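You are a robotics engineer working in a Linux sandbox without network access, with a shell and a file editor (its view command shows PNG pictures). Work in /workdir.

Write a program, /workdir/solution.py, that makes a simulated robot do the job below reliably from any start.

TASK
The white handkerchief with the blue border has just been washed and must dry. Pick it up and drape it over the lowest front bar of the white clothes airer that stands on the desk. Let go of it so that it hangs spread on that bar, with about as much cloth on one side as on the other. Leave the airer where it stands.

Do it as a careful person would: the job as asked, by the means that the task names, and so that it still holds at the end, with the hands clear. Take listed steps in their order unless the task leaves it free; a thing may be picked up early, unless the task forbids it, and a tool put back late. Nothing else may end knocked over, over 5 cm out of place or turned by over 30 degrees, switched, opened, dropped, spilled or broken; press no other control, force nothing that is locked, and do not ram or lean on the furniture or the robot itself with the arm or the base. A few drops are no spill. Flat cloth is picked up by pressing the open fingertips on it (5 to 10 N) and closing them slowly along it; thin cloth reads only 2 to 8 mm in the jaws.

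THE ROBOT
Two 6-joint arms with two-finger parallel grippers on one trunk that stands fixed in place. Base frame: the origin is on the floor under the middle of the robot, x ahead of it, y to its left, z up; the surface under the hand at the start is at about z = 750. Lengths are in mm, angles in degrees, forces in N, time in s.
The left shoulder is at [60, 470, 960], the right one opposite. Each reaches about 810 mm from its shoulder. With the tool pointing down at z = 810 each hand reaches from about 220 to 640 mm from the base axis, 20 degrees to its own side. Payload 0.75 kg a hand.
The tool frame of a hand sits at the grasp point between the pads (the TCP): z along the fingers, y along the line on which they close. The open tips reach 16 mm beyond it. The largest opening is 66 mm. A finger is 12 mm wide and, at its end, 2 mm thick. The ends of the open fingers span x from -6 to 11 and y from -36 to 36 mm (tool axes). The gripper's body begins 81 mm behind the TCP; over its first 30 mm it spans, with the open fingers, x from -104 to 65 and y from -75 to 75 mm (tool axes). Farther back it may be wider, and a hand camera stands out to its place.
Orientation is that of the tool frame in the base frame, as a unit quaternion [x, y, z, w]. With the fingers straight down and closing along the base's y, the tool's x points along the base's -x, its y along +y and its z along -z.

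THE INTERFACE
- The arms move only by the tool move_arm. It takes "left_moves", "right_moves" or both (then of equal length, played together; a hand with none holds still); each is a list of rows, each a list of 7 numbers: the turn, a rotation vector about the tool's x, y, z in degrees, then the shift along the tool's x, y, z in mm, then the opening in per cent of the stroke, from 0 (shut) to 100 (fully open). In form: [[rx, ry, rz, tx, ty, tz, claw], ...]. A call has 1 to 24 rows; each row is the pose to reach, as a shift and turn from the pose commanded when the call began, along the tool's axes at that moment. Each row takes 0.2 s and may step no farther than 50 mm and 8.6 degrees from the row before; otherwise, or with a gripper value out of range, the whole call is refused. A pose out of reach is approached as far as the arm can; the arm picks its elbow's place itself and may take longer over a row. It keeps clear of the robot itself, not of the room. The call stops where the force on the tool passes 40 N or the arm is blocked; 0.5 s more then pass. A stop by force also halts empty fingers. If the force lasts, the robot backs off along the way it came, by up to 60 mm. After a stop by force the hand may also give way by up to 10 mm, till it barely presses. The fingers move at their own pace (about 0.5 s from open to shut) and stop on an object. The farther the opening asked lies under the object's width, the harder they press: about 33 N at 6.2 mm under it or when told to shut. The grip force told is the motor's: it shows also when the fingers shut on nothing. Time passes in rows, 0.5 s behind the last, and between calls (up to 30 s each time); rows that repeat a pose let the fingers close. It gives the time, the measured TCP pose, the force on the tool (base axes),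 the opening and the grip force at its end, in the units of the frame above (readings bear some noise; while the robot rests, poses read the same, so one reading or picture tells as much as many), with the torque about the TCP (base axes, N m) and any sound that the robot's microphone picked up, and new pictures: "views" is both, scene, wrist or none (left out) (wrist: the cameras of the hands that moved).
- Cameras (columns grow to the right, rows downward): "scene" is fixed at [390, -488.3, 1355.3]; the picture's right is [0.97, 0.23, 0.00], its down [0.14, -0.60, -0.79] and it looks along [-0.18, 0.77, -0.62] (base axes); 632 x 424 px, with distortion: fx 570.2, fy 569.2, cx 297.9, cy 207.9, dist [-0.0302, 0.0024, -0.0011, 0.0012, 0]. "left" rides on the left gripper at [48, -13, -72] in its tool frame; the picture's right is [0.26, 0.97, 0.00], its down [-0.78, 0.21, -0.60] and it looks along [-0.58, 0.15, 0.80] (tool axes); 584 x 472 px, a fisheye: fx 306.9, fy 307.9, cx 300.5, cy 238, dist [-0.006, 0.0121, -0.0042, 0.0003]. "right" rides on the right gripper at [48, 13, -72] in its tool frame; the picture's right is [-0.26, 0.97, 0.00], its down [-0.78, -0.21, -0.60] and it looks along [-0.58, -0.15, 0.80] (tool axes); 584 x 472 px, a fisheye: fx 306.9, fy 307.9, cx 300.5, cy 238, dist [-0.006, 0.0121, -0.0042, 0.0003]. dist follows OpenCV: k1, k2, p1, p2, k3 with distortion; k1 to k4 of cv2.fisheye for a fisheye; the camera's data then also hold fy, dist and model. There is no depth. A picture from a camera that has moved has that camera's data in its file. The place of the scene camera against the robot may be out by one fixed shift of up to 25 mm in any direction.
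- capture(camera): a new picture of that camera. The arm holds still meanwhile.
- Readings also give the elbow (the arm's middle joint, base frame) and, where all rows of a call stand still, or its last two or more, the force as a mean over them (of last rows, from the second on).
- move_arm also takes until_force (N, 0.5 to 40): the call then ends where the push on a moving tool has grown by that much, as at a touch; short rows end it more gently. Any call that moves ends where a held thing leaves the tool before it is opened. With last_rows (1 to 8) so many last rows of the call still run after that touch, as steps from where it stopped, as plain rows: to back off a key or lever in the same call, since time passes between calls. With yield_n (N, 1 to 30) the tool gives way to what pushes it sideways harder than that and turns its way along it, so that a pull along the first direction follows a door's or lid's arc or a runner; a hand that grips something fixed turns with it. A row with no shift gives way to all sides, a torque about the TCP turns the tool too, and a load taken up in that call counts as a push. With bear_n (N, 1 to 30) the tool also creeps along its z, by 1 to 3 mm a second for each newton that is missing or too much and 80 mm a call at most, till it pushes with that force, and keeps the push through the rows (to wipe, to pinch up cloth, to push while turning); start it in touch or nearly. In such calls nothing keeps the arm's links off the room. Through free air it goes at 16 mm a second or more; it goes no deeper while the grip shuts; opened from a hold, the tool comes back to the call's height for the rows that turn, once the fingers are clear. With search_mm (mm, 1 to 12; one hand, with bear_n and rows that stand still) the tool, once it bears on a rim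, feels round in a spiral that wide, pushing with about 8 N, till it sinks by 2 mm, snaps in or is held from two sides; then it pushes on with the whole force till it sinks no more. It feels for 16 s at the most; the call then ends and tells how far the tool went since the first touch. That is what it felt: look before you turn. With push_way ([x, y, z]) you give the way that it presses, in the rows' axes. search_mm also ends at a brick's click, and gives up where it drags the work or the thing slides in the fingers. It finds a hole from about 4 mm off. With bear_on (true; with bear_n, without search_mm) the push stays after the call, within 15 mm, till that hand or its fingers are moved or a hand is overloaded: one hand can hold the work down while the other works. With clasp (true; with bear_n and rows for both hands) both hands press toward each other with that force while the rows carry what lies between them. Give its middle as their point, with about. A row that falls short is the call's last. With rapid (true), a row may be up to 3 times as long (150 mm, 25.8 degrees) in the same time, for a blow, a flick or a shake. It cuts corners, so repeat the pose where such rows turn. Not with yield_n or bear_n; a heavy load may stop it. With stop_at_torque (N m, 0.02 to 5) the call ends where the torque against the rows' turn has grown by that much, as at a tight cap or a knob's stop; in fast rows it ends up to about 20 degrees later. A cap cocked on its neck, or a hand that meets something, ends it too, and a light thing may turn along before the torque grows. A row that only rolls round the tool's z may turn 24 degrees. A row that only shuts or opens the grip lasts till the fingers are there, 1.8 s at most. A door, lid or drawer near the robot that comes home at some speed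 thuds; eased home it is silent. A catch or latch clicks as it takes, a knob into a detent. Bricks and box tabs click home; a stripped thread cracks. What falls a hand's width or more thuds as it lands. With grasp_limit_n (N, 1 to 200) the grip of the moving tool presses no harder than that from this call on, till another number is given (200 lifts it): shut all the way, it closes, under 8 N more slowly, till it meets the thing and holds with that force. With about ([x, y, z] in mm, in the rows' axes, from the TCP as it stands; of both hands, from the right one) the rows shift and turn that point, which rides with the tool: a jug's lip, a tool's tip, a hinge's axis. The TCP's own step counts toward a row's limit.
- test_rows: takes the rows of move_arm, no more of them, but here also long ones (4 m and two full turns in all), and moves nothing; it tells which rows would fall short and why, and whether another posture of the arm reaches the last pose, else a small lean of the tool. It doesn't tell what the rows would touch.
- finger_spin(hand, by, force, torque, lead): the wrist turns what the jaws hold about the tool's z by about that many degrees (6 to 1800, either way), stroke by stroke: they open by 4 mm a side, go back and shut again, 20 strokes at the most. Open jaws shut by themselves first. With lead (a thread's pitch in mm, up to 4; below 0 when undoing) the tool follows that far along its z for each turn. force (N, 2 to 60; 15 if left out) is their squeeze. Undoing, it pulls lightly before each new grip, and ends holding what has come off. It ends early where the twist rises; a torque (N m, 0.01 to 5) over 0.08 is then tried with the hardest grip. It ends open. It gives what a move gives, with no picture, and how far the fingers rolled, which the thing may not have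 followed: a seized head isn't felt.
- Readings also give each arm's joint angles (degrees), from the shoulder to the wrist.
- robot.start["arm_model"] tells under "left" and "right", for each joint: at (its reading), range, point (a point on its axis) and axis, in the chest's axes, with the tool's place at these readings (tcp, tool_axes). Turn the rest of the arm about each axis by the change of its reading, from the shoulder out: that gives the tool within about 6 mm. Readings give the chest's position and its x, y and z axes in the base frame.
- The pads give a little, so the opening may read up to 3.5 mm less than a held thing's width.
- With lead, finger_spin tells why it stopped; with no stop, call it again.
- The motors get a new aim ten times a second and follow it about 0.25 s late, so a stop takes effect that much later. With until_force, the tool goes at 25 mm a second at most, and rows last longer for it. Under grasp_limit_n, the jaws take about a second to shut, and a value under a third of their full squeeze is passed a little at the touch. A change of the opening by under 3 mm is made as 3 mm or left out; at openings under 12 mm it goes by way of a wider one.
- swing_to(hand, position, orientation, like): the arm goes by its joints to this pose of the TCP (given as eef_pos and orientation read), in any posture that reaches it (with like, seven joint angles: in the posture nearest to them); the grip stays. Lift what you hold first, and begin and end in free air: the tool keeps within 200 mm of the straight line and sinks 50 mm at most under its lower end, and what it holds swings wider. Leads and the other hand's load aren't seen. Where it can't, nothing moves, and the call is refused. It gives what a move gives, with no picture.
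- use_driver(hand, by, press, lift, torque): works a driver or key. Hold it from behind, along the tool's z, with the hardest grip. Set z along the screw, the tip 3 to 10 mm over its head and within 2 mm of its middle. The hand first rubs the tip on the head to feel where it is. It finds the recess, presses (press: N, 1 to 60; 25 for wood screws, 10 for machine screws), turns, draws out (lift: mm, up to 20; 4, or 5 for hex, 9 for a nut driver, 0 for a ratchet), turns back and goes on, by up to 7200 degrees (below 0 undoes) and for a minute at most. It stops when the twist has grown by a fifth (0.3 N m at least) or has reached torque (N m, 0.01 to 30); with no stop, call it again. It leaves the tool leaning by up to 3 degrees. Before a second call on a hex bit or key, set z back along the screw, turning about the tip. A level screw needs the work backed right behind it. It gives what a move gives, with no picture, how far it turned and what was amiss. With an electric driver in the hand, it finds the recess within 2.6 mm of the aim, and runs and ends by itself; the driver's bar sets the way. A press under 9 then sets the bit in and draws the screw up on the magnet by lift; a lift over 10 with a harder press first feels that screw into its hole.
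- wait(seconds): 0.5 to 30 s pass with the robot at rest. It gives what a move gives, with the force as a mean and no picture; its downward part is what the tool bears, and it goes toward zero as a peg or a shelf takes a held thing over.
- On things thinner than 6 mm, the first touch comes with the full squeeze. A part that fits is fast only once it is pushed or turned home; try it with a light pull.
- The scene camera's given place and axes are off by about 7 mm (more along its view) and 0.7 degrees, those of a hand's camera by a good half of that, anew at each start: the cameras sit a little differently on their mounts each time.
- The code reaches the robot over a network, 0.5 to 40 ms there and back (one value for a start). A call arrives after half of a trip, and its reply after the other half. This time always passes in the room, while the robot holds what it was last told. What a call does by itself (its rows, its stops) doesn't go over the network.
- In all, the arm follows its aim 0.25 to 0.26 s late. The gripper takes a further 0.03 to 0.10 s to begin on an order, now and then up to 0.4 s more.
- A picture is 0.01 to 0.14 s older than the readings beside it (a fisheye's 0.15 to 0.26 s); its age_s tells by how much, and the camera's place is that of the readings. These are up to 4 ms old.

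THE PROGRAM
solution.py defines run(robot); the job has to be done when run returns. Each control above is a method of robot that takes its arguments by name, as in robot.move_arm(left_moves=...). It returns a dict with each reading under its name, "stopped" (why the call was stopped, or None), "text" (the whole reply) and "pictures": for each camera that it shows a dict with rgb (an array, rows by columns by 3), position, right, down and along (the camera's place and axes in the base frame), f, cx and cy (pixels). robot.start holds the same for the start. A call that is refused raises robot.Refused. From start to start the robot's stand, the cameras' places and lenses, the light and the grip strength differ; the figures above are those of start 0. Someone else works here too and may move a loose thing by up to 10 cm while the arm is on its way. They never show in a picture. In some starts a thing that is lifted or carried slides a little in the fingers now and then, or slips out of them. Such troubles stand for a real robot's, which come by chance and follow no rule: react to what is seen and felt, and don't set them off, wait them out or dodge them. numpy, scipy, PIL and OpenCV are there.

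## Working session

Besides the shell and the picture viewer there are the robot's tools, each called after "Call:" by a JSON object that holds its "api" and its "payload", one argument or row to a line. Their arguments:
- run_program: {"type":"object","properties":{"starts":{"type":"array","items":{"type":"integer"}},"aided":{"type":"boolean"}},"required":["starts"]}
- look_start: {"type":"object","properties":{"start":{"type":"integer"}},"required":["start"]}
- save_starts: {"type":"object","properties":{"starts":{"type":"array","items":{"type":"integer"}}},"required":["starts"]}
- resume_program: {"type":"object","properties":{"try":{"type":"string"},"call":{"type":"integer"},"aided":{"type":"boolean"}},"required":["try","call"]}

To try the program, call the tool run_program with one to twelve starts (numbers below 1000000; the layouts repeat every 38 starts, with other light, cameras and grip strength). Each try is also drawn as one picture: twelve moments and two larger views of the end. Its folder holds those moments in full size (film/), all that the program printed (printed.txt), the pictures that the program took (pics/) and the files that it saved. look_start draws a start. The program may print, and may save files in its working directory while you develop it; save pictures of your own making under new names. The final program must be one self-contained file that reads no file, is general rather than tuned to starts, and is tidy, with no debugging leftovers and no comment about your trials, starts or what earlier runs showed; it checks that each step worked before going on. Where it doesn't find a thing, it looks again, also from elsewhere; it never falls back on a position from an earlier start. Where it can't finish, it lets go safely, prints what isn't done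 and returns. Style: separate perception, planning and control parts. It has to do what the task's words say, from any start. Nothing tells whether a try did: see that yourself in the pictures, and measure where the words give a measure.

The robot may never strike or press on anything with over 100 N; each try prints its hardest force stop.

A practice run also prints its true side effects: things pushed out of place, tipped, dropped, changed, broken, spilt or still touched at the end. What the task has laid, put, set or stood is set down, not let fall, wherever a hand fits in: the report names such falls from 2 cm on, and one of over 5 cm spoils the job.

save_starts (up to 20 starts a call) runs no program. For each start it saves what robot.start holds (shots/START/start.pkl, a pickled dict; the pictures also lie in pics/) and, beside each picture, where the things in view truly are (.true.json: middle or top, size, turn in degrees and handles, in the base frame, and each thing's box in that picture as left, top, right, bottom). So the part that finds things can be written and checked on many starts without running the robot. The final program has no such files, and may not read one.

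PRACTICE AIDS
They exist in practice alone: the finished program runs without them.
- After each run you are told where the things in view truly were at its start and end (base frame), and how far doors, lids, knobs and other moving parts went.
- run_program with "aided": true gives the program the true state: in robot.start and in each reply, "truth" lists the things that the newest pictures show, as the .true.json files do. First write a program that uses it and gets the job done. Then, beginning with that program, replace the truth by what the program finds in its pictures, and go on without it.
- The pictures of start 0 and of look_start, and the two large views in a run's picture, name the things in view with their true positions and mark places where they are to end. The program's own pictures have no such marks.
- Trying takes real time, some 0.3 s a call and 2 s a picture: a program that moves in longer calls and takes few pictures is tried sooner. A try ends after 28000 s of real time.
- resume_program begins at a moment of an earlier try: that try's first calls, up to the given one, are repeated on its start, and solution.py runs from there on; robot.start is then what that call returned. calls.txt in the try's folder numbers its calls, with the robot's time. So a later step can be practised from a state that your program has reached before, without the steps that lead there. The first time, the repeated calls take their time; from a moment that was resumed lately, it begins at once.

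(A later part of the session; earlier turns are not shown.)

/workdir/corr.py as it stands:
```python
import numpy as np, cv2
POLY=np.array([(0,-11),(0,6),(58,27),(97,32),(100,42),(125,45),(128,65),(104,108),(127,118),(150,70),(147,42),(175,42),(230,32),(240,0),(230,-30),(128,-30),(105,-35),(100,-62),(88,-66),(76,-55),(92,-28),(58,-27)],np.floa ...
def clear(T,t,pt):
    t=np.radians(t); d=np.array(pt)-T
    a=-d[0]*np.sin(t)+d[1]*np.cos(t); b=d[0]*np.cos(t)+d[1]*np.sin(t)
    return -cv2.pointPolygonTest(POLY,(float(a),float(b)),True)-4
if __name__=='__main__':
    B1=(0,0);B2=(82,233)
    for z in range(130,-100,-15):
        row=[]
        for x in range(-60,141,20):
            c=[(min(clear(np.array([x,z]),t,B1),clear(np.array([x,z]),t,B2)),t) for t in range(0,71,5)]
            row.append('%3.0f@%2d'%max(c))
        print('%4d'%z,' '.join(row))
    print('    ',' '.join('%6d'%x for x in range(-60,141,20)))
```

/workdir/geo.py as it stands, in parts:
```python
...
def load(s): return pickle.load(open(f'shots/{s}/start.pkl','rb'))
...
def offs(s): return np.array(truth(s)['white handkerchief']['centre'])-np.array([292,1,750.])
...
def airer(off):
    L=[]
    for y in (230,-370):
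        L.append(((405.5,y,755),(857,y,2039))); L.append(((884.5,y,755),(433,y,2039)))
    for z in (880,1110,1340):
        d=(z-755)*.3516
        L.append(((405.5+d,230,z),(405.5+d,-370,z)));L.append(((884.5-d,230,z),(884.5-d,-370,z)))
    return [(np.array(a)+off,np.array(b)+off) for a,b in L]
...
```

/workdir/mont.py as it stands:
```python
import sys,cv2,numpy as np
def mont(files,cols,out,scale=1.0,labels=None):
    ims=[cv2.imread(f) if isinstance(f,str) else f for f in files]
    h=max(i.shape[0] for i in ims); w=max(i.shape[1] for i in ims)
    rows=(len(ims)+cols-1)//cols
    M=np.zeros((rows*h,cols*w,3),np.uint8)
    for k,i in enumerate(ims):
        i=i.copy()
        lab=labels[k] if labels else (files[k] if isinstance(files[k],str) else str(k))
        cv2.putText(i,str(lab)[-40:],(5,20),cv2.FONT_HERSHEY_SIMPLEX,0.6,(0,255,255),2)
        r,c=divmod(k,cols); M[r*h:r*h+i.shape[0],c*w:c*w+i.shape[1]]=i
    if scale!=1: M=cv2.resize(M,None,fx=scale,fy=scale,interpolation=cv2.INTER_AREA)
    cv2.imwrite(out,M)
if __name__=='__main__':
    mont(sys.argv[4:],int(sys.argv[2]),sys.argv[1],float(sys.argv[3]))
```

View /workdir/tmp/m1.png

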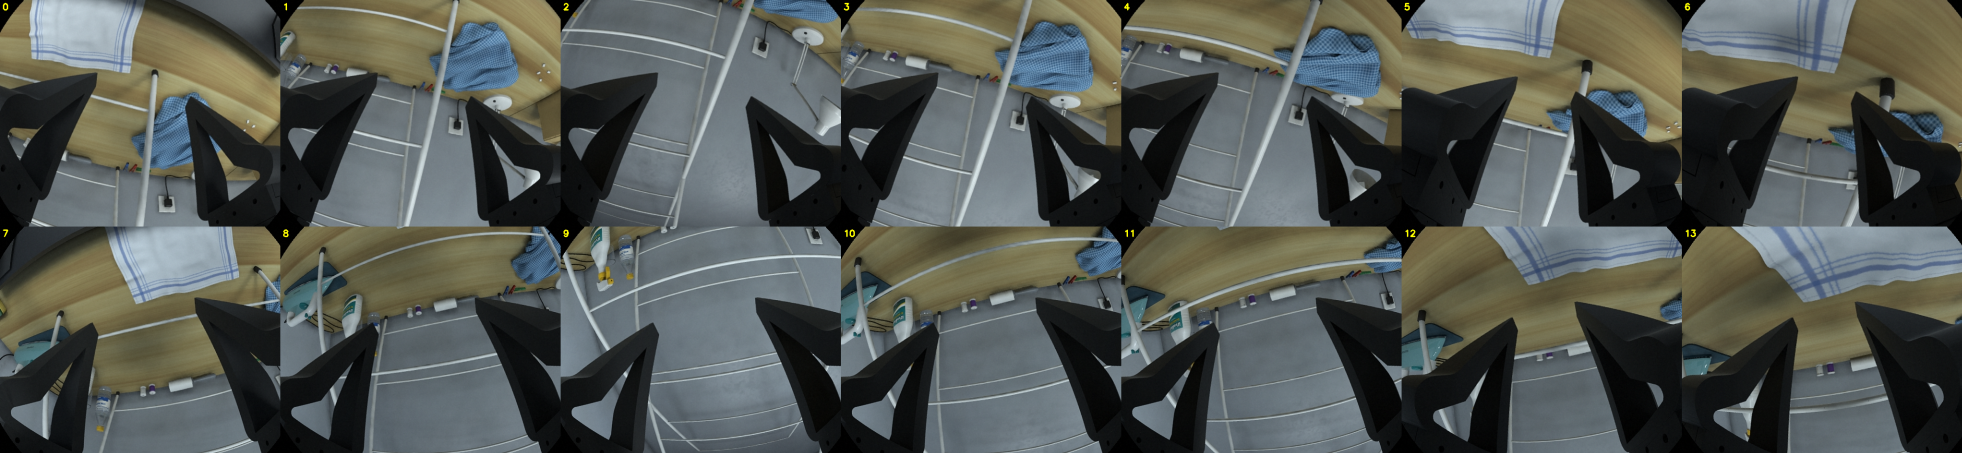

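View /workdir/tmp/m2.png

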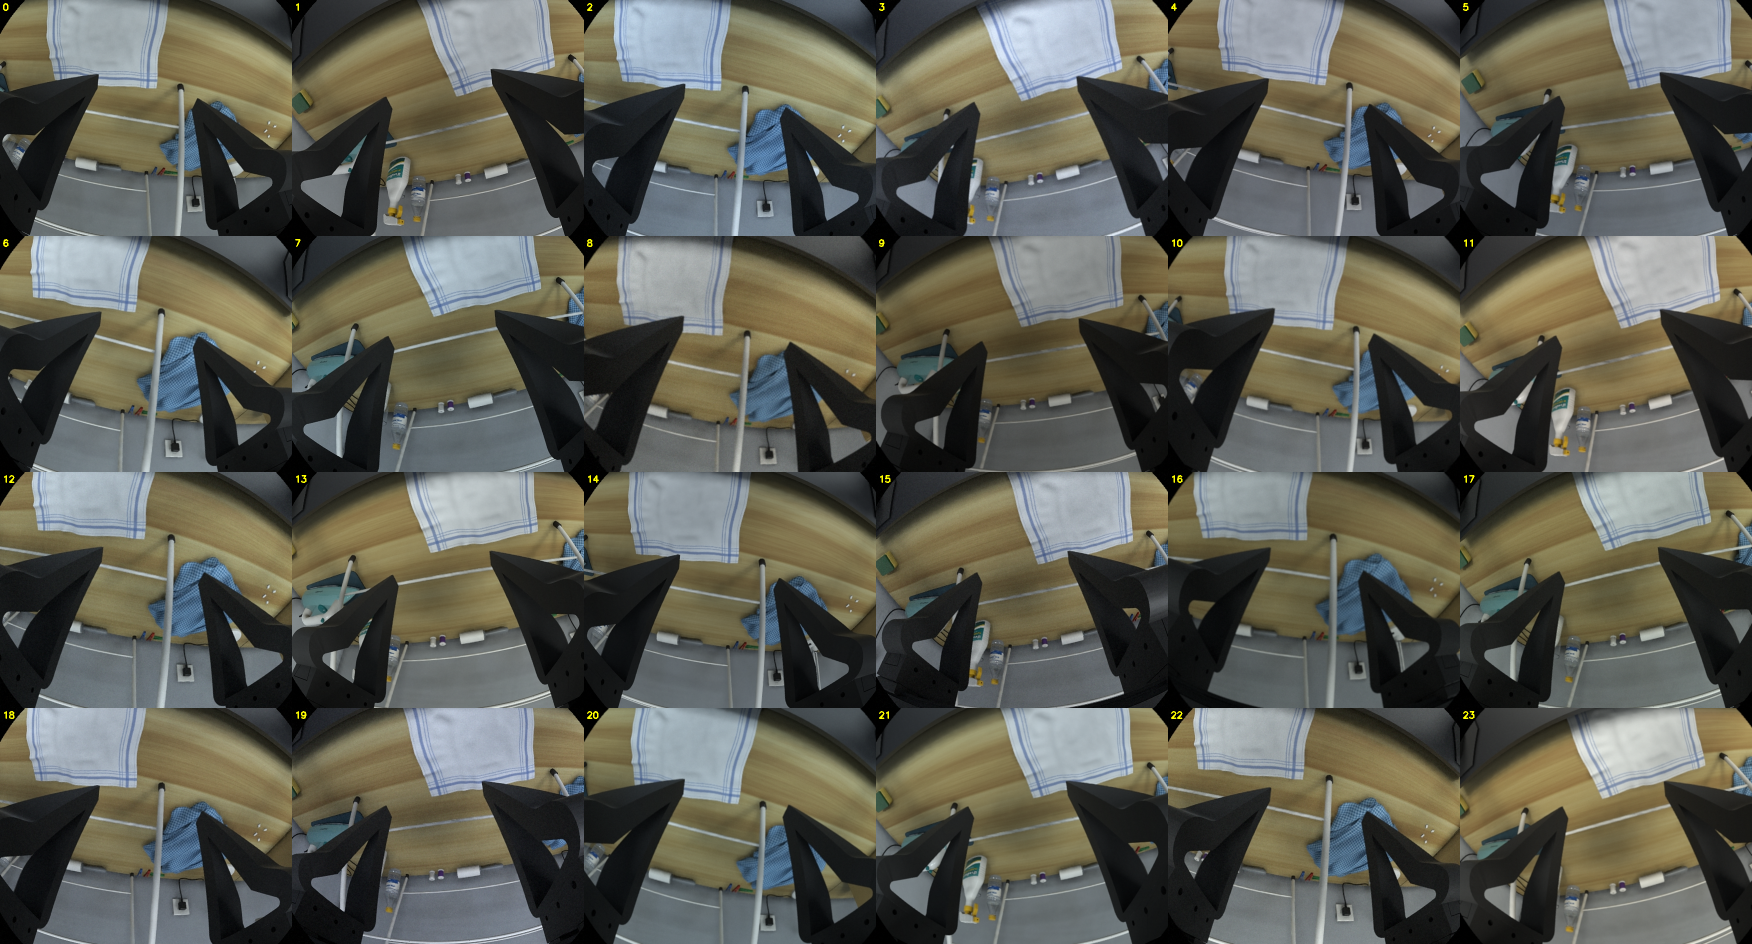

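```bash
mkdir -p /workdir/parts && cd /workdir && cat > parts/a_geometry.py <<'E'
"""Drape the handkerchief over the lowest front bar of the clothes airer.

Both hands pinch the cloth's far corners, draw it over the bar until half of it
has passed, let go and come back the same way. The hand cameras find the cloth
and the bars; the bars also show how far the joint readings are off.

Lengths are in mm, angles in degrees unless said otherwise, poses are 4 x 4
matrices in the base frame.
"""
from dataclasses import dataclass

import cv2
import numpy as np
from scipy import ndimage
from scipy.optimize import least_squares
from scipy.spatial.transform import Rotation

HANDS = ("left", "right")
SIDE = {"left": 1.0, "right": -1.0}
UP = np.array([0.0, 0.0, 1.0])
DESK_Z = 750.0


class Setback(Exception):
    """A step did not work; the message says which."""


# ------------------------------------------------------------------ geometry

def unit(v):
    return v / np.linalg.norm(v, axis=-1, keepdims=True)


def make_pose(rotation, position):
    pose = np.eye(4)
    pose[:3, :3] = rotation
    pose[:3, 3] = position
    return pose


def pose_change(start, end):
    """Turn (rotation vector, radians) and shift from start to end, in base axes."""
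    turn = Rotation.from_matrix(end[:3, :3] @ start[:3, :3].T).as_rotvec()
    return np.r_[turn, end[:3, 3] - start[:3, 3]]


def changed(pose, change):
    turn = Rotation.from_rotvec(change[:3]).as_matrix()
    return make_pose(turn @ pose[:3, :3], pose[:3, 3] + change[3:])


def heading_axes(heading):
    """Level unit vectors ahead and to the left for a heading in radians."""
    c, s = np.cos(heading), np.sin(heading)
    return np.array([c, s, 0.0]), np.array([-s, c, 0.0])


class Chain:
    """One arm's kinematics. Joint angles are in radians."""

    def __init__(self, start, hand):
        model = start["arm_model"][hand]
        self.joints = [i for i, axis in enumerate(model["axis"]) if any(axis)]
        self.axes = unit(np.array(model["axis"], float)[self.joints])
        self.points = np.array(model["point"], float)[self.joints]
        self.home = self.angles(model["at"])
        self.chest = make_pose(np.transpose(start["chest axes"]), start["chest position"])
        tool = Rotation.from_matrix(np.transpose(model["tool_axes"])).as_matrix()
        self.tool = make_pose(tool, model["tcp"])

    def angles(self, reading):
        return np.radians(np.array(reading, float)[self.joints])

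    def forward(self, angles):
        """Tool poses for rows of joint angles."""
        turns = np.atleast_2d(angles) - self.home
        poses = self.chest
        for axis, point, turn in zip(self.axes, self.points, turns.T):
            step = np.tile(np.eye(4), (len(turns), 1, 1))
            step[:, :3, :3] = Rotation.from_rotvec(np.outer(turn, axis)).as_matrix()
            step[:, :3, 3] = point - step[:, :3, :3] @ point
            poses = poses @ step
        return poses @ self.tool

    def inverse(self, pose, angles):
        """Joint angles near the given ones that bring the tool as close to pose as it gets."""
        scale = np.array([200.0] * 3 + [1.0] * 3)
        nudges = 1e-4 * np.vstack([np.zeros(6), np.eye(6)])
        for _ in range(15):
            here, *nudged = self.forward(angles + nudges)
            error = scale * pose_change(here, pose)
            if np.linalg.norm(error) < 1.0:
                break
            slope = np.transpose([scale * pose_change(here, p) for p in nudged]) / 1e-4
            step = np.linalg.solve(slope.T @ slope + 100.0 * np.eye(6), slope.T @ error)
            angles = angles + step / max(1.0, np.abs(step).max() / 0.3)
        return angles

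    def correction(self, angles, offsets):
        """Transforms that carry poses as read to where they are if the joints are off by offsets."""
        return self.forward(angles + offsets) @ np.linalg.inv(self.forward(angles))


E
cat > parts/b_rods.py <<'E'
# ---------------------------------------------------------------- perception

class View:
    """A hand camera's picture, with the camera's pose and the joint angles as read."""

    def __init__(self, hand, picture, angles):
        self.hand, self.angles, self.lens = hand, angles, picture
        self.rgb = np.ascontiguousarray(picture["rgb"], np.uint8)
        axes = np.transpose([picture["right"], picture["down"], picture["along"]])
        self.pose = make_pose(axes, picture["position"])
        light = cv2.GaussianBlur(self.rgb.max(axis=2), (0, 0), 1.2)
        self.lit = ndimage.binary_erosion(light > 0.42 * np.percentile(light, 85)).astype(np.uint8)

    def sample(self, image, rays):
        """Values of an image of this view along a grid of rays in the camera's axes."""
        radius = np.hypot(rays[..., 0], rays[..., 1]) + 1e-9
        angle = np.arctan2(radius, rays[..., 2])
        bend = 1.0 + sum(k * angle ** (2 * i + 2) for i, k in enumerate(self.lens["dist"]))
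        scale = np.where(angle < 1.5, angle * bend, 10.0) / radius
        columns = self.lens["cx"] + self.lens["f"] * scale * rays[..., 0]
        rows = self.lens["cy"] + self.lens["fy"] * scale * rays[..., 1]
        return cv2.remap(image, columns.astype(np.float32), rows.astype(np.float32), cv2.INTER_LINEAR)


@dataclass
class Streak:
    """A straight white line across a view; rays and ends are in the camera's axes."""
    view: View
    rays: np.ndarray
    ends: np.ndarray
    strength: float


RISE_STEP = np.radians(0.2)
SWEEP_STEP = 0.01


def ridge_map(whiteness, lit):
    """How much each cell outshines those above and below it, and at which half-width."""
    best, widths = np.zeros_like(whiteness), np.zeros_like(whiteness)
    for half in (1, 2, 3, 5, 8):
        flank = max(1, half // 3)
        gap = half + flank + 2
        core = cv2.blur(whiteness, (1, 2 * half + 1))
        beside = cv2.blur(whiteness, (1, 2 * flank + 1))
        above, below = core - np.roll(beside, gap, 0), core - np.roll(beside, -gap, 0)
        weaker = np.minimum(above, below)
        ridge = np.where(weaker > 0.05, 0.5 * weaker + 0.25 * (above + below), 0.0)
        ridge *= cv2.erode(lit, np.ones((2 * (gap + flank) + 1, 1), np.uint8))
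        widths[ridge > best] = half
        best = np.maximum(best, ridge)
    return best, widths


def strongest_line(rise, sweep, weight):
    """Hough vote: which ridge points lie on the best-supported straight line."""
    most, members = 0.0, np.zeros(len(rise), bool)
    for slant in np.arange(-0.3, 0.3, 0.003):
        cells = np.round((rise - np.arcsin(slant * sweep) + np.pi) / RISE_STEP).astype(int)
        votes = np.convolve(np.bincount(cells, weight), [0.5, 1, 1, 1, 0.5], "same")
        if votes.max() > most:
            most, members = votes.max(), np.abs(cells - votes.argmax()) <= 2
    return members


def find_streaks(view):
    """The white lines that run roughly from left to right in front of the robot."""
    rise, sweep = np.meshgrid(np.arange(-1.4, 1.05, RISE_STEP), np.arange(-1.5, 1.5, SWEEP_STEP), indexing="ij")
    rays = unit(np.stack([np.cos(rise), sweep, np.sin(rise)], axis=-1)) @ view.pose[:3, :3]
    colour = view.sample(cv2.GaussianBlur(view.rgb.astype(np.float32), (0, 0), 0.6), rays)
    ridge, widths = ridge_map(np.log(colour.min(axis=2) + 10.0), view.sample(view.lit, rays))
    grey = np.ptp(colour, axis=2) < 0.25 * colour.max(axis=2)
    crest = grey & (ridge > 0.1) & (ridge >= cv2.dilate(ridge, np.ones((9, 1), np.uint8)))
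    crest &= cv2.blur(cv2.dilate(crest.astype(np.float32), np.ones((5, 1), np.uint8)), (7, 1)) > 0.8
    rise, sweep, rays, widths = rise[crest], sweep[crest], rays[crest], widths[crest]
    weight = np.minimum(ridge[crest] / 0.3, 1.0)

    streaks, free = [], np.ones(len(rays), bool)
    while free.sum() > 20 and len(streaks) < 10:
        members = free.copy()
        members[free] = strongest_line(rise[free], sweep[free], weight[free])
        if members.sum() < 20:
            break
        free_before = free.copy()
        free &= ~members
        for _ in range(3):
            middle, along, normal = np.linalg.svd(rays[members] * weight[members, None], full_matrices=False)[2]
            miss = np.abs(rays @ normal) * np.hypot(1.0, sweep) / RISE_STEP
            members = free_before & (miss < 1.5 + 0.15 * widths)
        free &= miss > 4.0 + np.median(widths[members])
        middle *= np.sign(middle[2])
        spread = np.std(rays[members] @ along)
        ends = unit(np.array([middle - spread * along, middle + spread * along]))
        streaks.append(Streak(view, rays[members], ends, weight[members].sum() * SWEEP_STEP))
    return streaks


E
cat > parts/c_calib.py <<'E'
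@dataclass
class Airer:
    """The lowest front bar: its middle, its axes and half its length."""
    middle: np.ndarray
    heading: float
    half_length: float
    next_bar: np.ndarray    # the bar above it, as (ahead, up) from it

    def point(self, ahead, left, up):
        forward, leftward = heading_axes(self.heading)
        return self.middle + ahead * forward + left * leftward + up * UP

    def local(self, point):
        return (point - self.middle) @ np.transpose([*heading_axes(self.heading), UP])


class Survey:
    """Fits the airer's level, parallel bars and the errors of both arms' readings to the streaks seen.

    The errors of an arm are its six joint offsets and the turn and shift of its camera on the mount.
    """

    SPREAD = np.r_[np.radians([1.0, 1.0, 1.0, 3.0, 3.0, 3.0, 0.3, 0.3, 0.3]), 2.0, 2.0, 2.0]
    HEADING_SPREAD = np.radians(10.0)
    NOISE = np.radians(0.15)

    def __init__(self, chains):
        self.chains = chains
        self.views, self.streaks = [], []
        self.errors = {hand: np.zeros(12) for hand in HANDS}
        self.heading = 0.0
        self.bars = np.zeros((0, 2))        # (ahead, up) of each bar
        self.bar_of = np.zeros(0, int)      # for each streak its bar, or -1

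    def offsets(self, hand):
        return self.errors[hand][:6]

    def camera(self, view):
        """Where the camera of a view truly was."""
        return self._cameras([view], self.errors)[0]

    def add(self, views):
        for view in views:
            self.views.append(view)
            self.streaks += find_streaks(view)
        self.bar_of = np.r_[self.bar_of, np.full(len(self.streaks) - len(self.bar_of), -1)]

    def solve(self):
        """Fit from scratch: first by the streaks' slant alone, then adding the bars one by one."""
        self.bars, self.bar_of = np.zeros((0, 2)), np.full(len(self.streaks), -1)
        if len(self.streaks) < 10:
            return
        for looseness in (10.0, 3.0):
            self._adjust(looseness)
        for tolerance in (2.0, 1.5, 0.8, 0.6, 0.5, 0.5):
            bar = self._best_new_bar(np.radians(tolerance))
            if bar is None:
                break
            self.bars = np.vstack([self.bars, bar])
            self._assign(np.radians(tolerance))
            self._adjust(2.0)
        self.refine()

    def refine(self):
        for tolerance in (1.2, 0.6):
            self._assign(np.radians(tolerance))
            self._adjust(1.0)

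    def _cameras(self, views, errors):
        poses = np.array([view.pose for view in views])
        for hand in HANDS:
            own = [i for i, view in enumerate(views) if view.hand == hand]
            if own:
                error = errors[hand]
                angles = np.array([views[i].angles for i in own])
                mount = make_pose(Rotation.from_rotvec(error[6:9]).as_matrix(), error[9:])
                poses[own] = self.chains[hand].correction(angles, error[:6]) @ poses[own] @ mount
        return poses

    def _sights(self, errors, heading):
        """Seen along the bars, for each streak: the camera's place, the line's rise and its slant."""
        cameras = self._cameras(self.views, errors)[self._view_numbers()]
        plane = np.transpose([heading_axes(heading)[0], UP])
        ends = np.einsum("nij,nkj->nki", cameras[:, :3, :3], [s.ends for s in self.streaks]) @ plane
        rise = np.arctan2(ends[..., 1], ends[..., 0])
        return cameras[:, :3, 3] @ plane, rise.mean(axis=1), 0.5 * (rise[:, 1] - rise[:, 0])

    def _view_numbers(self):
        return np.array([self.views.index(streak.view) for streak in self.streaks])

    def _misses(self, bars):
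        """By what angle each streak misses each bar."""
        places, rise, slant = self._sights(self.errors, self.heading)
        reach = bars[:, None] - places
        return np.abs(np.arctan2(reach[..., 1], reach[..., 0]) - rise) + 0.5 * np.abs(slant)

    def _best_new_bar(self, tolerance):
        """The crossing of two unexplained streaks that most views agree on."""
        places, rise, _ = self._sights(self.errors, self.heading)
        strength = np.array([streak.strength for streak in self.streaks]) * (self.bar_of < 0)
        first, second = np.nonzero(np.outer(strength, strength) * (rise[:, None] - rise > 0.1))
        gap = places[second] - places[first]
        distance = (gap[:, 1] * np.cos(rise[second]) - gap[:, 0] * np.sin(rise[second])) \
            / np.sin(rise[first] - rise[second])
        bars = places[first] + distance[:, None] * np.c_[np.cos(rise[first]), np.sin(rise[first])]
        bars = bars[(bars[:, 0] > places[:, 0].max() + 30.0) & (bars[:, 0] < 1200.0) & (bars[:, 1] > DESK_Z + 50.0)]
        if not len(bars):
            return None
        support = strength * np.clip(1.0 - (self._misses(bars) / tolerance) ** 2, 0.0, None)
        numbers = self._view_numbers()
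        by_view = np.array([support[:, numbers == n].max(axis=1) for n in np.unique(numbers)])
        score = by_view.sum(axis=0) * ((by_view > 0).sum(axis=0) >= 5)
        return bars[score.argmax()] if score.max() > 1.0 else None

    def _assign(self, tolerance):
        """Give each bar the streak of each view that fits it best."""
        numbers = self._view_numbers()
        self.bar_of[:] = -1
        for bar, misses in enumerate(self._misses(self.bars)):
            for n in np.unique(numbers):
                candidates = np.where((numbers == n) & (self.bar_of < 0), misses, np.inf)
                if candidates.min() < tolerance:
                    self.bar_of[candidates.argmin()] = bar

    def _adjust(self, looseness):
        """Robust least squares over errors, heading and bars."""
        known = self.bar_of >= 0
        weight = np.sqrt([min(streak.strength, 1.0) for streak in self.streaks]) / self.NOISE
        scale = np.r_[self.SPREAD, self.SPREAD, self.HEADING_SPREAD, np.full(self.bars.size, 10.0)]

        def unpack(x):
            x = x * scale
            return {"left": x[:12], "right": x[12:24]}, x[24], x[25:].reshape(-1, 2)

        def residuals(x):
            errors, heading, bars = unpack(x)
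            places, rise, slant = self._sights(errors, heading)
            reach = bars[self.bar_of[known]] - places[known]
            miss = np.r_[slant * weight, (np.arctan2(reach[:, 1], reach[:, 0]) - rise[known]) * weight[known]]
            return np.r_[miss / (1.0 + (miss / (1.5 * looseness)) ** 2) ** 0.4, x[:25]]

        x = np.r_[self.errors["left"], self.errors["right"], self.heading, self.bars.ravel()] / scale
        self.errors, self.heading, self.bars = unpack(least_squares(residuals, x, max_nfev=20, ftol=1e-4).x)
E
cat > t_calib.py <<'E'
import pickle, time, sys, numpy as np
src=''.join(open('parts/'+f).read() for f in ('a_geometry.py','b_rods.py','c_calib.py')); exec(src)
from geo import offs
np.set_printoptions(linewidth=200,suppress=True,precision=1)
def views(chains,r): return [View(h,r['pictures'][h],chains[h].angles(r[h+'_joint angles'])) for h in HANDS]
def tcp(r,h): return make_pose(Rotation.from_quat(r[h+'_orientation']).as_matrix(),r[h+'_eef_pos'])
if __name__=='__main__':
  for s in [6, 8, 9, 10, 11, 12, 13, 15, 16, 17, 18, 19]:
    log=pickle.load(open(f'runs/015_start{s}/log.pkl','rb')); ch={h:Chain(log[0],h) for h in HANDS}
    t0=time.time(); S=Survey(ch)
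    for r in log[1:6]: S.add(views(ch,r))
    t1=time.time(); S.solve(); t2=time.time(); o=offs(s)
    def err(): return [pose_change(tcp(log[7],h),ch[h].correction(ch[h].angles(log[7][h+'_joint angles']),S.offsets(h))[0]@tcp(log[7],h))*np.r_[[57.3]*3,1,1,1] for h in HANDS]
    print(s,'t %.1f %.1f'%(t1-t0,t2-t1),'head %.1f'%np.degrees(S.heading),'n',len(S.streaks),np.bincount(S.bar_of+1),(S.bars-[o[0]+np.sin(S.heading)*-10,0]).round().astype(int).tolist()); e0=err()
    for r in log[6:8]: S.add(views(ch,r))
    S.refine(); e1=err(); print('    ',e0[0],e0[1],'\n    ',e1[0],e1[1],(S.bars[0]-[o[0],0]))
    pickle.dump((S.errors,S.heading,S.bars),open(f'tmp/cal{s}.pkl','wb'))
E
python3 t_calib.py
```

```text
6 t 1.2 0.8 head 0.2 n 68 [17  8  9 10  8  8  8] [[453, 871], [527, 1108], [850, 876], [759, 1111], [669, 1341], [600, 1339]]
     [ 1.5 -0.4 -1.9  3.6 -0.1  0.9] [ 1.7  0.2 -2.   3.3  0.2 -2.1] 
     [ 1.5 -0.3 -1.7  3.  -0.3  0.2] [ 1.8  0.4 -2.2  2.1 -0.4 -1.5] [448.8 871.2]
8 t 1.1 0.9 head 0.0 n 73 [23  8  8 10  8  8  8] [[456, 877], [530, 1115], [854, 882], [762, 1117], [672, 1348], [603, 1346]]
     [ 0.5 -0.3 -0.7  3.1  0.3  1.3] [ 2.9 -0.2 -1.6  2.7  6.4  3.2] 
     [ 0.7 -0.  -0.4  2.4  0.  -0.1] [ 2.9  0.1 -2.   1.   5.7  2.5] [449.1 876.8]
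9 t 1.3 0.7 head -0.3 n 69 [18  8  9  8 10  8  8] [[450, 875], [527, 1111], [759, 1113], [845, 879], [604, 1345], [671, 1345]]
     [ -1.4  -1.3  -1.3  -0.8 -10.7   3.5] [-2.5 -2.3  1.7  8.3 -1.9  7. ] 
     [ -1.4  -1.2  -1.2  -1.6 -10.9   2.8] [-2.5 -2.1  1.5  7.2 -1.9  6. ] [446.  874.8]
10 t 1.2 0.9 head -0.0 n 60 [18  8  8  8 10  8] [[445, 871], [521, 1108], [752, 1109], [841, 875], [662, 1338]]
     [-1.1  1.   5.4  2.1  7.3 -1. ] [-0.4 -0.3  0.1 -0.6 -1.4 -1.1] 
     [-1.   1.3  5.8  0.2  8.7 -1.2] [-0.4 -0.1 -0.2 -1.7 -0.7 -1.5] [437.3 872.1]
11 t 1.2 0.7 head -0.2 n 61 [38  8  5  5  5] [[452, 875], [349, 1144], [843, 873], [848, 890]]
     [ 0.   1.8  0.8 -2.6  1.8 -2.6] [-1.9 -1.   3.7  2.2  2.2 -0. ] 
     [ 0.   2.   0.8 -4.9  0.9 -4.7] [-1.9 -0.7  3.3  0.5  0.9 -1. ] [448.2 873.7]
12 t 1.3 0.8 head 0.1 n 67 [17  8  8  8 10  8  8] [[452, 873], [529, 1108], [759, 1109], [847, 876], [671, 1339], [603, 1338]]
     [-0.7  1.  -0.8  0.9 -2.5  1.1] [ 2.1 -0.6  0.2 -0.   7.9  1.3] 
     [-0.7  1.1 -0.6  0.2 -2.4  0.4] [ 2.2 -0.4  0.  -1.   8.   0.9] [448.  872.4]
13 t 1.3 1.0 head 0.1 n 64 [16  8  9  8  9  8  6] [[447, 873], [528, 1107], [758, 1106], [843, 873], [674, 1339], [606, 1338]]
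     [ -1.2  -0.9  -1.9  -2.7 -11.    1.7] [-2.5 -0.3  2.8  1.6 -0.4  0.6] 
     [ -1.1  -0.8  -1.8  -3.8 -10.3   1.7] [-2.5 -0.2  2.7  1.3  0.5 -0.1] [444.7 872.8]
15 t 1.4 0.7 head 0.4 n 69 [19  8  8 10  8  8  8] [[445, 870], [532, 1101], [841, 862], [764, 1097], [620, 1336], [687, 1334]]
     [ 1.5  0.8 -0.4  0.   5.6 -3.3] [ 0.3  0.1  1.1 -0.6  5.1  1.6] 
     [ 1.6  0.7 -0.5  0.1  5.3 -3.4] [ 0.2  0.   1.  -1.   4.7  1.4] [443.6 870.5]
16 t 1.2 0.8 head -0.2 n 63 [20  8  9  8 10  8] [[443, 867], [530, 1100], [764, 1096], [844, 859], [686, 1334]]
     [ 2.7 -0.4 -3.4 -0.8 -0.  -2.3] [-0.5 -0.2 -1.4  2.6 -5.4 -2.6] 
     [ 2.7 -0.4 -3.3 -1.   1.7 -1.9] [-0.6 -0.2 -1.3  2.8 -4.4 -3.1] [443.3 867. ]
17 t 1.2 0.8 head 0.3 n 65 [15  8  9  8  9  8  8] [[451, 873], [529, 1108], [762, 1109], [848, 875], [608, 1341], [674, 1341]]
     [ 0.8 -2.5 -2.9  2.4 -6.3  4.5] [-3.  -1.6  6.6  0.9  9.7  3.4] 
     [ 0.9 -2.4 -2.9  2.2 -7.2  4.2] [-2.9 -1.5  6.6  0.4  9.7  3.5] [448.7 873.4]
18 t 1.3 0.8 head 0.3 n 67 [17  8  8  8 10  8  8] [[454, 875], [527, 1112], [756, 1116], [847, 884], [664, 1344], [598, 1342]]
     [-2.1  0.7  3.1  4.7  2.4  0.6] [ 0.9 -1.8  2.9  1.3 13.8  6.1] 
     [-2.1  0.8  3.2  4.2  2.5  0.7] [ 0.9 -1.7  2.8  0.6 13.9  6.1] [450.9 875.1]
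19 t 1.1 1.0 head -0.2 n 57 [17  8  8  9  8  7] [[442, 870], [525, 1105], [841, 867], [753, 1103], [673, 1336]]
     [ 0.2 -0.3  1.8  1.2  3.  -1.8] [ 1.9  2.2 -5.3  0.5 -6.8 -3.7] 
     [ 0.4 -0.3  1.9  1.3  3.5 -2.2] [ 1.9  2.2 -5.2 -0.3 -6.6 -3.8] [441.4 870.5]
```

```bash
cd /workdir && cat > t_dbg.py <<'E'
from t_calib import *
from mont import mont
s=int(sys.argv[1]); log=pickle.load(open(f'runs/015_start{s}/log.pkl','rb')); ch={h:Chain(log[0],h) for h in HANDS}
S=Survey(ch)
for r in log[1:6]: S.add(views(ch,r))
S.solve()
def px(v,rays):
    idx=np.dstack(np.meshgrid(np.arange(584.),np.arange(472.))).astype(np.float32); return v.sample(idx,rays[None])[0]
ims=[]
pl,rise,sl=S._sights(S.errors,S.heading)
for v in S.views:
    im=v.rgb[:,:,::-1].copy()
    for i,k in enumerate(S.streaks):
        if k.view is v:
            uv=px(v,k.rays); col=(0,0,255) if S.bar_of[i]>=0 else (255,0,0)
            for u in uv[::2]: cv2.circle(im,(int(u[0]),int(u[1])),1,col,-1)
            cv2.putText(im,'%d %.1f %.1f'%(S.bar_of[i],k.strength,np.degrees(rise[i])),tuple(int(x) for x in uv[len(uv)//2]),0,.5,(0,255,0),1)
    ims.append(im)
mont(ims[0::2]+ims[1::2],5,'tmp/m1.png',0.66)
E
python3 t_dbg.py 11
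```

```text
(no output)
```

View /workdir/tmp/m1.png

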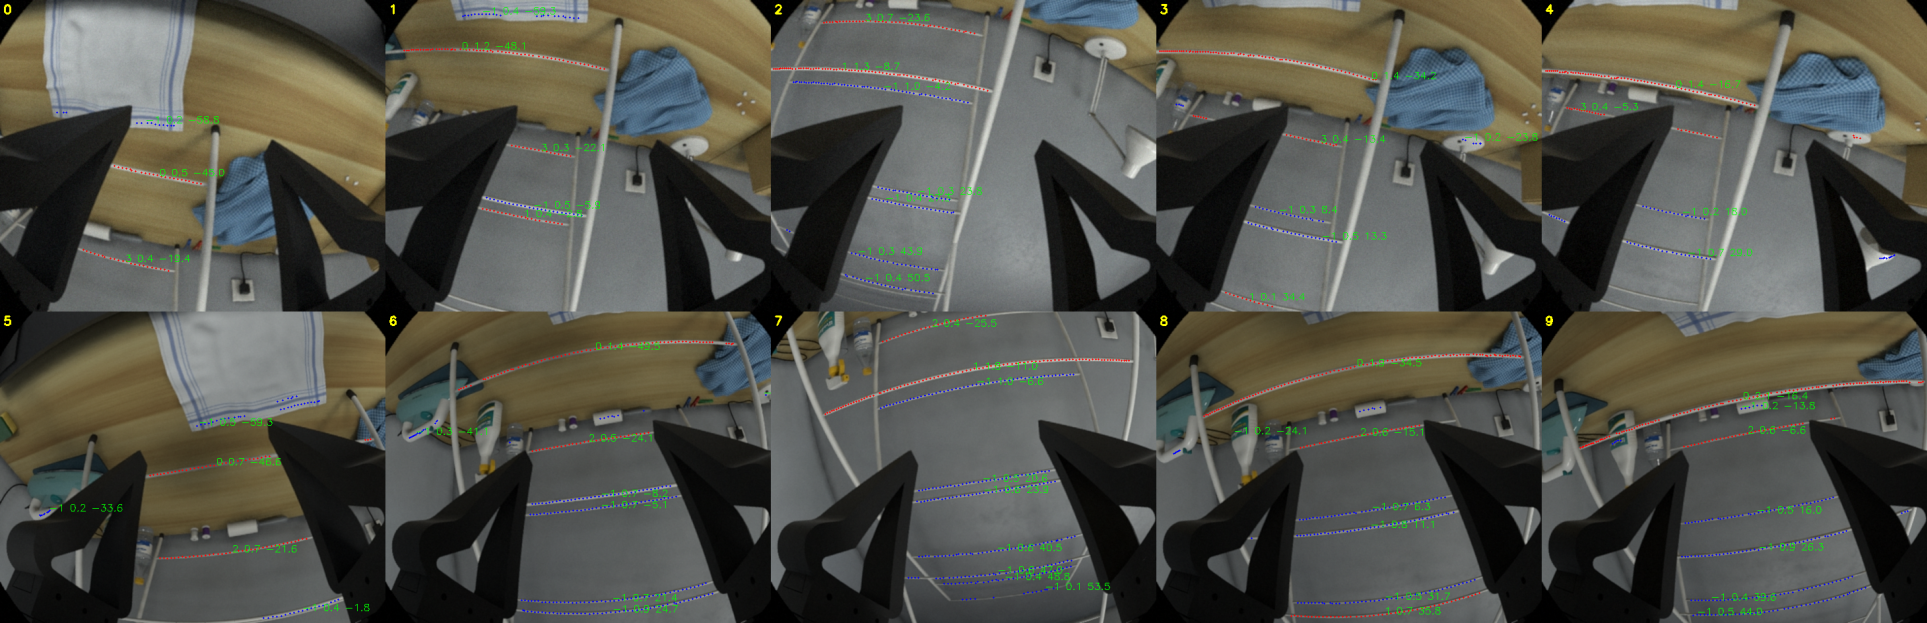

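```bash
cd /workdir && cat > parts/c_calib.py <<'E'
@dataclass
class Sights:
    """Streaks as seen along the bars: camera places (ahead, up), each line's rise and slant in radians."""
    places: np.ndarray
    rise: np.ndarray
    slant: np.ndarray

    def misses(self, bars):
        """How far each streak passes by each bar, in tolerances; nearer bars get a wider angle."""
        reach = bars[:, None] - self.places
        miss = np.abs(np.arctan2(reach[..., 1], reach[..., 0]) - self.rise) + 0.5 * np.abs(self.slant)
        return miss / (np.radians(0.6) + 4.0 / np.linalg.norm(reach, axis=2))

    def crossings(self):
        """Where pairs of streaks meet, as far as a bar could be there."""
        a, b = np.nonzero(self.rise[:, None] - self.rise > 0.1)
        gap = self.places[b] - self.places[a]
        distance = gap[:, 1] * np.cos(self.rise[b]) - gap[:, 0] * np.sin(self.rise[b])
        distance /= np.sin(self.rise[a] - self.rise[b])
        points = self.places[a] + distance[:, None] * np.c_[np.cos(self.rise[a]), np.sin(self.rise[a])]
        return points[(distance > 80.0) & (distance < 900.0) & (points[:, 1] > DESK_Z + 50.0)]


def match_streaks(misses, view_numbers):
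    """For each streak the bar that it shows, or -1. A view shows a bar once at most."""
    bar_of = np.full(len(view_numbers), -1)
    for bar, miss in enumerate(misses):
        for number in np.unique(view_numbers):
            open_misses = np.where((view_numbers == number) & (bar_of < 0), miss, np.inf)
            if open_misses.min() < 1.0:
                bar_of[open_misses.argmin()] = bar
    return bar_of


def vote_bars(sights, strengths, view_numbers):
    """The bars that more than half of the views agree on, and their total support."""
    candidates = sights.crossings()
    support = strengths * np.clip(1.0 - sights.misses(candidates) ** 2, 0.0, None)
    first_of_view = np.unique(view_numbers, return_index=True)[1]
    bars, total = [], 0.0
    while len(candidates) and len(bars) < 6:
        by_view = np.maximum.reduceat(support, first_of_view, axis=1)
        score = by_view.sum(axis=1) * ((by_view > 0).mean(axis=1) > 0.5)
        best = score.argmax()
        if score[best] < 1.0:
            break
        bars.append(candidates[best])
        total += score[best]
        support[:, support[best] > 0] = 0.0
    return np.reshape(bars, (-1, 2)), total


class Survey:
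    """Fits the airer's level, parallel bars and the errors of both arms' readings to the streaks seen.

    An arm's errors are its six joint offsets and the turn and shift of its camera on the mount.
    """

    SPREAD = np.r_[np.radians([1.0, 1.0, 1.0, 3.0, 3.0, 3.0, 0.3, 0.3, 0.3]), 2.0, 2.0, 2.0]
    HEADING_SPREAD = np.radians(10.0)
    NOISE = np.radians(0.15)

    def __init__(self, chains):
        self.chains = chains
        self.views, self.streaks = [], []
        self.view_numbers = np.zeros(0, int)
        self.errors = {hand: np.zeros(12) for hand in HANDS}
        self.heading = 0.0
        self.bars = np.zeros((0, 2))
        self.bar_of = np.zeros(0, int)

    def offsets(self, hand):
        return self.errors[hand][:6]

    def camera(self, view):
        """Where the camera of a view truly was."""
        return self._cameras([view], self.errors)[0]

    def add(self, views):
        for view in views:
            found = find_streaks(view)
            self.view_numbers = np.r_[self.view_numbers, np.full(len(found), len(self.views))]
            self.streaks += found
            self.views.append(view)

    def solve(self):
        """Fit from scratch. The streaks' slant gives the hands' roll and yaw; their pitch is searched for."""
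        self.bars, self.bar_of = np.zeros((0, 2)), np.full(len(self.streaks), -1)
        if len(self.streaks) < 10:
            return
        self._adjust(10.0)
        self._adjust(3.0)
        sights = self._sights(self.errors, self.heading)
        strengths = np.array([streak.strength for streak in self.streaks])
        from_left = np.array([streak.view.hand == "left" for streak in self.streaks])
        pitches = np.radians(np.arange(-4.0, 4.1, 0.8))
        trials = [Sights(sights.places, sights.rise + np.where(from_left, left, right), sights.slant)
                  for left in pitches for right in pitches]
        votes = [vote_bars(trial, strengths, self.view_numbers) for trial in trials]
        best = np.argmax([total for _, total in votes])
        self.bars = votes[best][0]
        self.bar_of = match_streaks(trials[best].misses(self.bars), self.view_numbers)
        self._adjust(10.0)
        self.refine()

    def refine(self):
        for looseness in (2.0, 1.0):
            misses = self._sights(self.errors, self.heading).misses(self.bars)
            self.bar_of = match_streaks(misses, self.view_numbers)
            self._adjust(looseness)

    def _cameras(self, views, errors):
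        poses = np.array([view.pose for view in views])
        for hand in HANDS:
            own = [i for i, view in enumerate(views) if view.hand == hand]
            if own:
                error = errors[hand]
                angles = np.array([views[i].angles for i in own])
                mount = make_pose(Rotation.from_rotvec(error[6:9]).as_matrix(), error[9:])
                poses[own] = self.chains[hand].correction(angles, error[:6]) @ poses[own] @ mount
        return poses

    def _sights(self, errors, heading):
        cameras = self._cameras(self.views, errors)[self.view_numbers]
        plane = np.transpose([heading_axes(heading)[0], UP])
        ends = np.einsum("nij,nkj->nki", cameras[:, :3, :3], [streak.ends for streak in self.streaks]) @ plane
        rise = np.arctan2(ends[..., 1], ends[..., 0])
        return Sights(cameras[:, :3, 3] @ plane, rise.mean(axis=1), 0.5 * (rise[:, 1] - rise[:, 0]))

    def _adjust(self, looseness):
        """Least squares over errors, heading and bars; misses beyond looseness count for less."""
        known = self.bar_of >= 0
        weight = np.sqrt([min(streak.strength, 1.0) for streak in self.streaks]) / self.NOISE
        scale = np.r_[self.SPREAD, self.SPREAD, self.HEADING_SPREAD, np.full(self.bars.size, 10.0)]

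        def unpack(x):
            x = x * scale
            return {"left": x[:12], "right": x[12:24]}, x[24], x[25:].reshape(-1, 2)

        def residuals(x):
            errors, heading, bars = unpack(x)
            sights = self._sights(errors, heading)
            reach = bars[self.bar_of[known]] - sights.places[known]
            passing = np.arctan2(reach[:, 1], reach[:, 0]) - sights.rise[known]
            miss = np.r_[sights.slant * weight, passing * weight[known]]
            return np.r_[miss / (1.0 + (miss / (1.5 * looseness)) ** 2) ** 0.4, x[:25]]

        x = np.r_[self.errors["left"], self.errors["right"], self.heading, self.bars.ravel()] / scale
        self.errors, self.heading, self.bars = unpack(least_squares(residuals, x, max_nfev=20, ftol=1e-4).x)


E
python3 t_calib.py
```

```text
6 t 1.3 1.0 head 0.2 n 68 [17  8  9  8 10  8  8] [[453, 871], [527, 1108], [760, 1111], [850, 876], [669, 1341], [600, 1339]]
     [ 1.5 -0.4 -1.9  3.6 -0.1  0.9] [ 1.7  0.2 -2.   3.3  0.3 -2.1] 
     [ 1.5 -0.2 -1.6  2.2  0.9  1.1] [ 1.7  0.4 -2.3  2.8  1.3 -1.8] [446.3 872. ]
8 t 1.5 1.0 head 0.0 n 73 [23  8  8 10  8  8  8] [[456, 877], [530, 1115], [854, 882], [762, 1117], [672, 1348], [603, 1346]]
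     [ 0.5 -0.3 -0.7  3.1  0.3  1.3] [ 2.9 -0.2 -1.6  2.7  6.4  3.2] 
     [ 0.6 -0.  -0.4  2.4  0.  -0.1] [ 2.9  0.1 -2.   1.   5.7  2.5] [449.1 876.8]
9 t 1.5 0.9 head -0.3 n 69 [18  8  9  8 10  8  8] [[450, 875], [527, 1111], [759, 1113], [845, 879], [604, 1345], [671, 1345]]
     [ -1.4  -1.3  -1.3  -0.8 -10.7   3.5] [-2.5 -2.3  1.7  8.3 -1.9  7. ] 
     [ -1.4  -1.2  -1.2  -1.6 -10.9   2.8] [-2.5 -2.1  1.5  7.2 -1.9  6. ] [446.  874.8]
10 t 1.4 0.7 head -0.0 n 60 [18  8  8  8 10  8] [[445, 871], [521, 1108], [752, 1109], [841, 875], [662, 1338]]
     [-1.1  1.   5.4  2.2  7.3 -1. ] [-0.4 -0.3  0.1 -0.6 -1.4 -1.1] 
     [-1.   1.3  5.8  0.2  8.7 -1.3] [-0.4 -0.1 -0.2 -1.8 -0.7 -1.5] [437.3 872.1]
11 t 1.1 0.9 head 1.3 n 61 [26  8  9 10  8] [[448, 875], [523, 1111], [841, 878], [755, 1112]]
     [-0.2  2.6  2.7  2.   8.7 -4.2] [-2.  -1.3  5.4 -3.6 10.7  0.2] 
     [-0.2  2.8  2.9  0.5  8.2 -5. ] [-1.9 -1.1  5.3 -4.9 11.4  0.2] [441.9 875. ]
12 t 1.5 0.9 head 0.1 n 67 [17  8  8  8 10  8  8] [[452, 873], [529, 1108], [759, 1109], [847, 876], [671, 1339], [603, 1338]]
     [-0.7  1.  -0.8  0.9 -2.5  1.1] [ 2.1 -0.6  0.2 -0.   7.8  1.3] 
     [-0.7  1.1 -0.6  0.2 -2.4  0.4] [ 2.2 -0.4  0.  -1.   8.   0.9] [448.  872.4]
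13 t 1.3 0.9 head 0.1 n 64 [16  8  9  8  9  8  6] [[447, 873], [528, 1107], [758, 1107], [843, 873], [674, 1339], [606, 1338]]
     [ -1.2  -0.9  -1.9  -2.7 -11.    1.7] [-2.5 -0.3  2.8  1.6 -0.4  0.6] 
     [ -1.2  -0.8  -1.9  -3.8 -10.5   1.8] [-2.5 -0.2  2.7  1.3  0.4 -0.1] [444.7 872.9]
15 t 1.3 0.8 head 0.4 n 69 [19  8  8  8 10  8  8] [[445, 870], [532, 1101], [764, 1097], [841, 862], [687, 1334], [620, 1336]]
     [ 1.5  0.8 -0.4  0.   5.6 -3.3] [ 0.3  0.1  1.1 -0.6  5.2  1.6] 
     [ 1.6  0.7 -0.5  0.1  5.3 -3.4] [ 0.2  0.   1.  -1.   4.7  1.4] [443.6 870.5]
16 t 1.3 0.9 head -0.2 n 63 [20  8  9  8 10  8] [[443, 867], [530, 1100], [764, 1096], [844, 859], [686, 1334]]
     [ 2.7 -0.3 -3.3 -0.8 -0.  -2.3] [-0.5 -0.2 -1.4  2.6 -5.4 -2.6] 
     [ 2.7 -0.4 -3.3 -0.9  1.8 -1.8] [-0.6 -0.2 -1.3  2.8 -4.3 -3. ] [443.3 867.1]
17 t 1.4 0.9 head 0.3 n 65 [15  8  9  8  9  8  8] [[451, 873], [529, 1108], [762, 1109], [848, 875], [608, 1341], [674, 1341]]
     [ 0.8 -2.5 -2.9  2.4 -6.3  4.5] [-3.  -1.6  6.6  0.9  9.7  3.4] 
     [ 0.9 -2.4 -2.9  2.2 -7.2  4.2] [-2.9 -1.6  6.6  0.4  9.7  3.5] [448.7 873.4]
18 t 1.3 0.8 head 0.3 n 67 [17  8  8  8 10  8  8] [[454, 875], [527, 1112], [756, 1116], [846, 884], [664, 1344], [598, 1342]]
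     [-2.1  0.7  3.1  4.7  2.4  0.6] [ 0.9 -1.8  2.9  1.3 13.8  6.1] 
     [-2.1  0.8  3.2  4.2  2.5  0.7] [ 0.9 -1.7  2.8  0.6 13.9  6.1] [450.9 875.1]
19 t 1.2 0.9 head -0.2 n 57 [24  8  8  9  8] [[442, 871], [524, 1105], [841, 867], [752, 1103]]
     [ 0.2 -0.2  1.7  0.8  3.  -1.4] [ 1.8  2.2 -5.4  0.3 -7.1 -3.6] 
     [ 0.4 -0.3  1.9  1.1  3.5 -2.1] [ 1.9  2.2 -5.3 -0.4 -6.9 -3.8] [441.  870.6]
```

```bash
cd /workdir && python3 - <<'E'
from corr import *
print('tilt',*['%4d'%t for t in range(10,50,5)])
for x in range(-150,41,15): print('%4d'%x,*['%4.0f'%clear(np.array([x,-121]),t,(0,0)) for t in range(10,50,5)])
E
cat > t_col.py <<'E'
from t_calib import *
from mont import mont
X,Yg=np.meshgrid(np.arange(180,720,2.),np.arange(-450,450,2.),indexing='ij'); G=np.stack([X,Yg,0*X+751],-1)
ims=[]
for s in [6, 8, 9, 10, 11, 12, 13, 15, 16, 17, 18, 19]:
    log=pickle.load(open(f'runs/015_start{s}/log.pkl','rb')); ch={h:Chain(log[0],h) for h in HANDS}
    S=Survey(ch); S.errors,S.heading,S.bars=pickle.load(open(f'tmp/cal{s}.pkl','rb')); o=offs(s); out=[]
    for k in (1,7):
        for v in views(ch,log[k]):
            c=S.camera(v); rays=(G-c[:3,3])@c[:3,:3]; col=v.sample(v.rgb,rays).astype(float); seen=v.sample(v.lit,rays)>0
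            w=(col[...,0]-col[...,2])/(col[...,0]+col[...,2]+1)
            ins=seen&(X<415+o[0])&(abs(Yg-o[1]-10)<130); wood=seen&(X>465+o[0])&(X<520+o[0])&(abs(Yg-o[1]-10)<190)
            out.append('%.2f|%.2f %.2f|%.2f'%(np.median(w[seen]),np.percentile(w[wood],3),np.percentile(w[ins],99),np.median(w[ins])))
            if s in(6,9,11,17): 
                im=col[::-1,::-1,::-1].astype(np.uint8).copy(); im[~seen[::-1,::-1]]//=3; ims.append(im)
    print(s,*out,sep='   ')
mont(ims,4,'tmp/m1.png',1)
E
python3 t_col.py
```

```text
tilt   10   15   20   25   30   35   40   45
-150   56   69   81   94  107  120  133  146
-135   41   54   66   79   92  105  118  131
-120   27   39   52   65   78   91  104  117
-105   12   25   37   50   64   77   89  102
 -90   -2   11   24   37   50   63   75   88
 -75    1    4   12   24   37   49   61   74
 -60    5    7   10   16   26   37   48   60
 -45   10   11   13   15   19   27   36   47
 -30    3   13   15   17   19   22   27   36
 -15  -12   -2    8   18   19   21   23   27
   0  -27  -17   -6    4   14   19   21   23
  15  -40  -31  -21  -10    0   10   18   19
  30  -26  -37  -35  -25  -14   -3    7   15
6   0.20|0.23 -0.04|-0.05   0.22|0.24 -0.03|-0.04   0.19|0.22 -0.04|-0.05   0.21|0.23 -0.03|-0.04
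8   0.12|0.15 -0.10|-0.11   0.17|0.18 -0.07|-0.08   0.12|0.14 -0.10|-0.11   0.16|0.16 -0.07|-0.08
9   0.19|0.21 -0.05|-0.05   0.19|0.20 -0.06|-0.06   0.18|0.20 -0.05|-0.06   0.19|0.20 -0.06|-0.07
10   0.18|-0.01 -0.05|-0.06   0.18|0.12 -0.07|-0.08   0.18|0.21 -0.06|-0.07   0.17|0.19 -0.07|-0.08
11   0.22|0.26 -0.01|-0.02   0.25|0.27 -0.01|-0.01   0.22|0.25 -0.01|-0.03   0.23|0.25 -0.01|-0.02
12   0.21|0.24 -0.03|-0.04   0.25|0.26 0.00|-0.00   0.20|0.23 -0.03|-0.04   0.24|0.25 0.00|-0.01
13   0.18|0.21 -0.06|-0.07   0.23|0.25 -0.02|-0.03   0.17|0.19 -0.06|-0.07   0.21|0.23 -0.03|-0.03
15   0.19|0.24 -0.05|-0.06   0.21|0.22 -0.04|-0.05   0.18|0.21 -0.05|-0.06   0.20|0.21 -0.04|-0.05
16   0.21|0.17 -0.04|-0.04   0.24|0.06 -0.02|-0.03   0.19|0.21 -0.04|-0.05   0.22|0.23 -0.02|-0.03
17   0.17|0.20 -0.06|-0.06   0.18|0.19 -0.06|-0.07   0.17|0.19 -0.06|-0.07   0.18|0.18 -0.06|-0.08
18   0.17|0.19 -0.07|-0.07   0.20|0.20 -0.05|-0.05   0.17|0.19 -0.07|-0.08   0.20|0.20 -0.05|-0.06
19   0.21|0.25 -0.02|-0.03   0.26|0.07 0.01|0.00   0.20|0.23 -0.03|-0.04   0.25|0.28 0.00|-0.00
```

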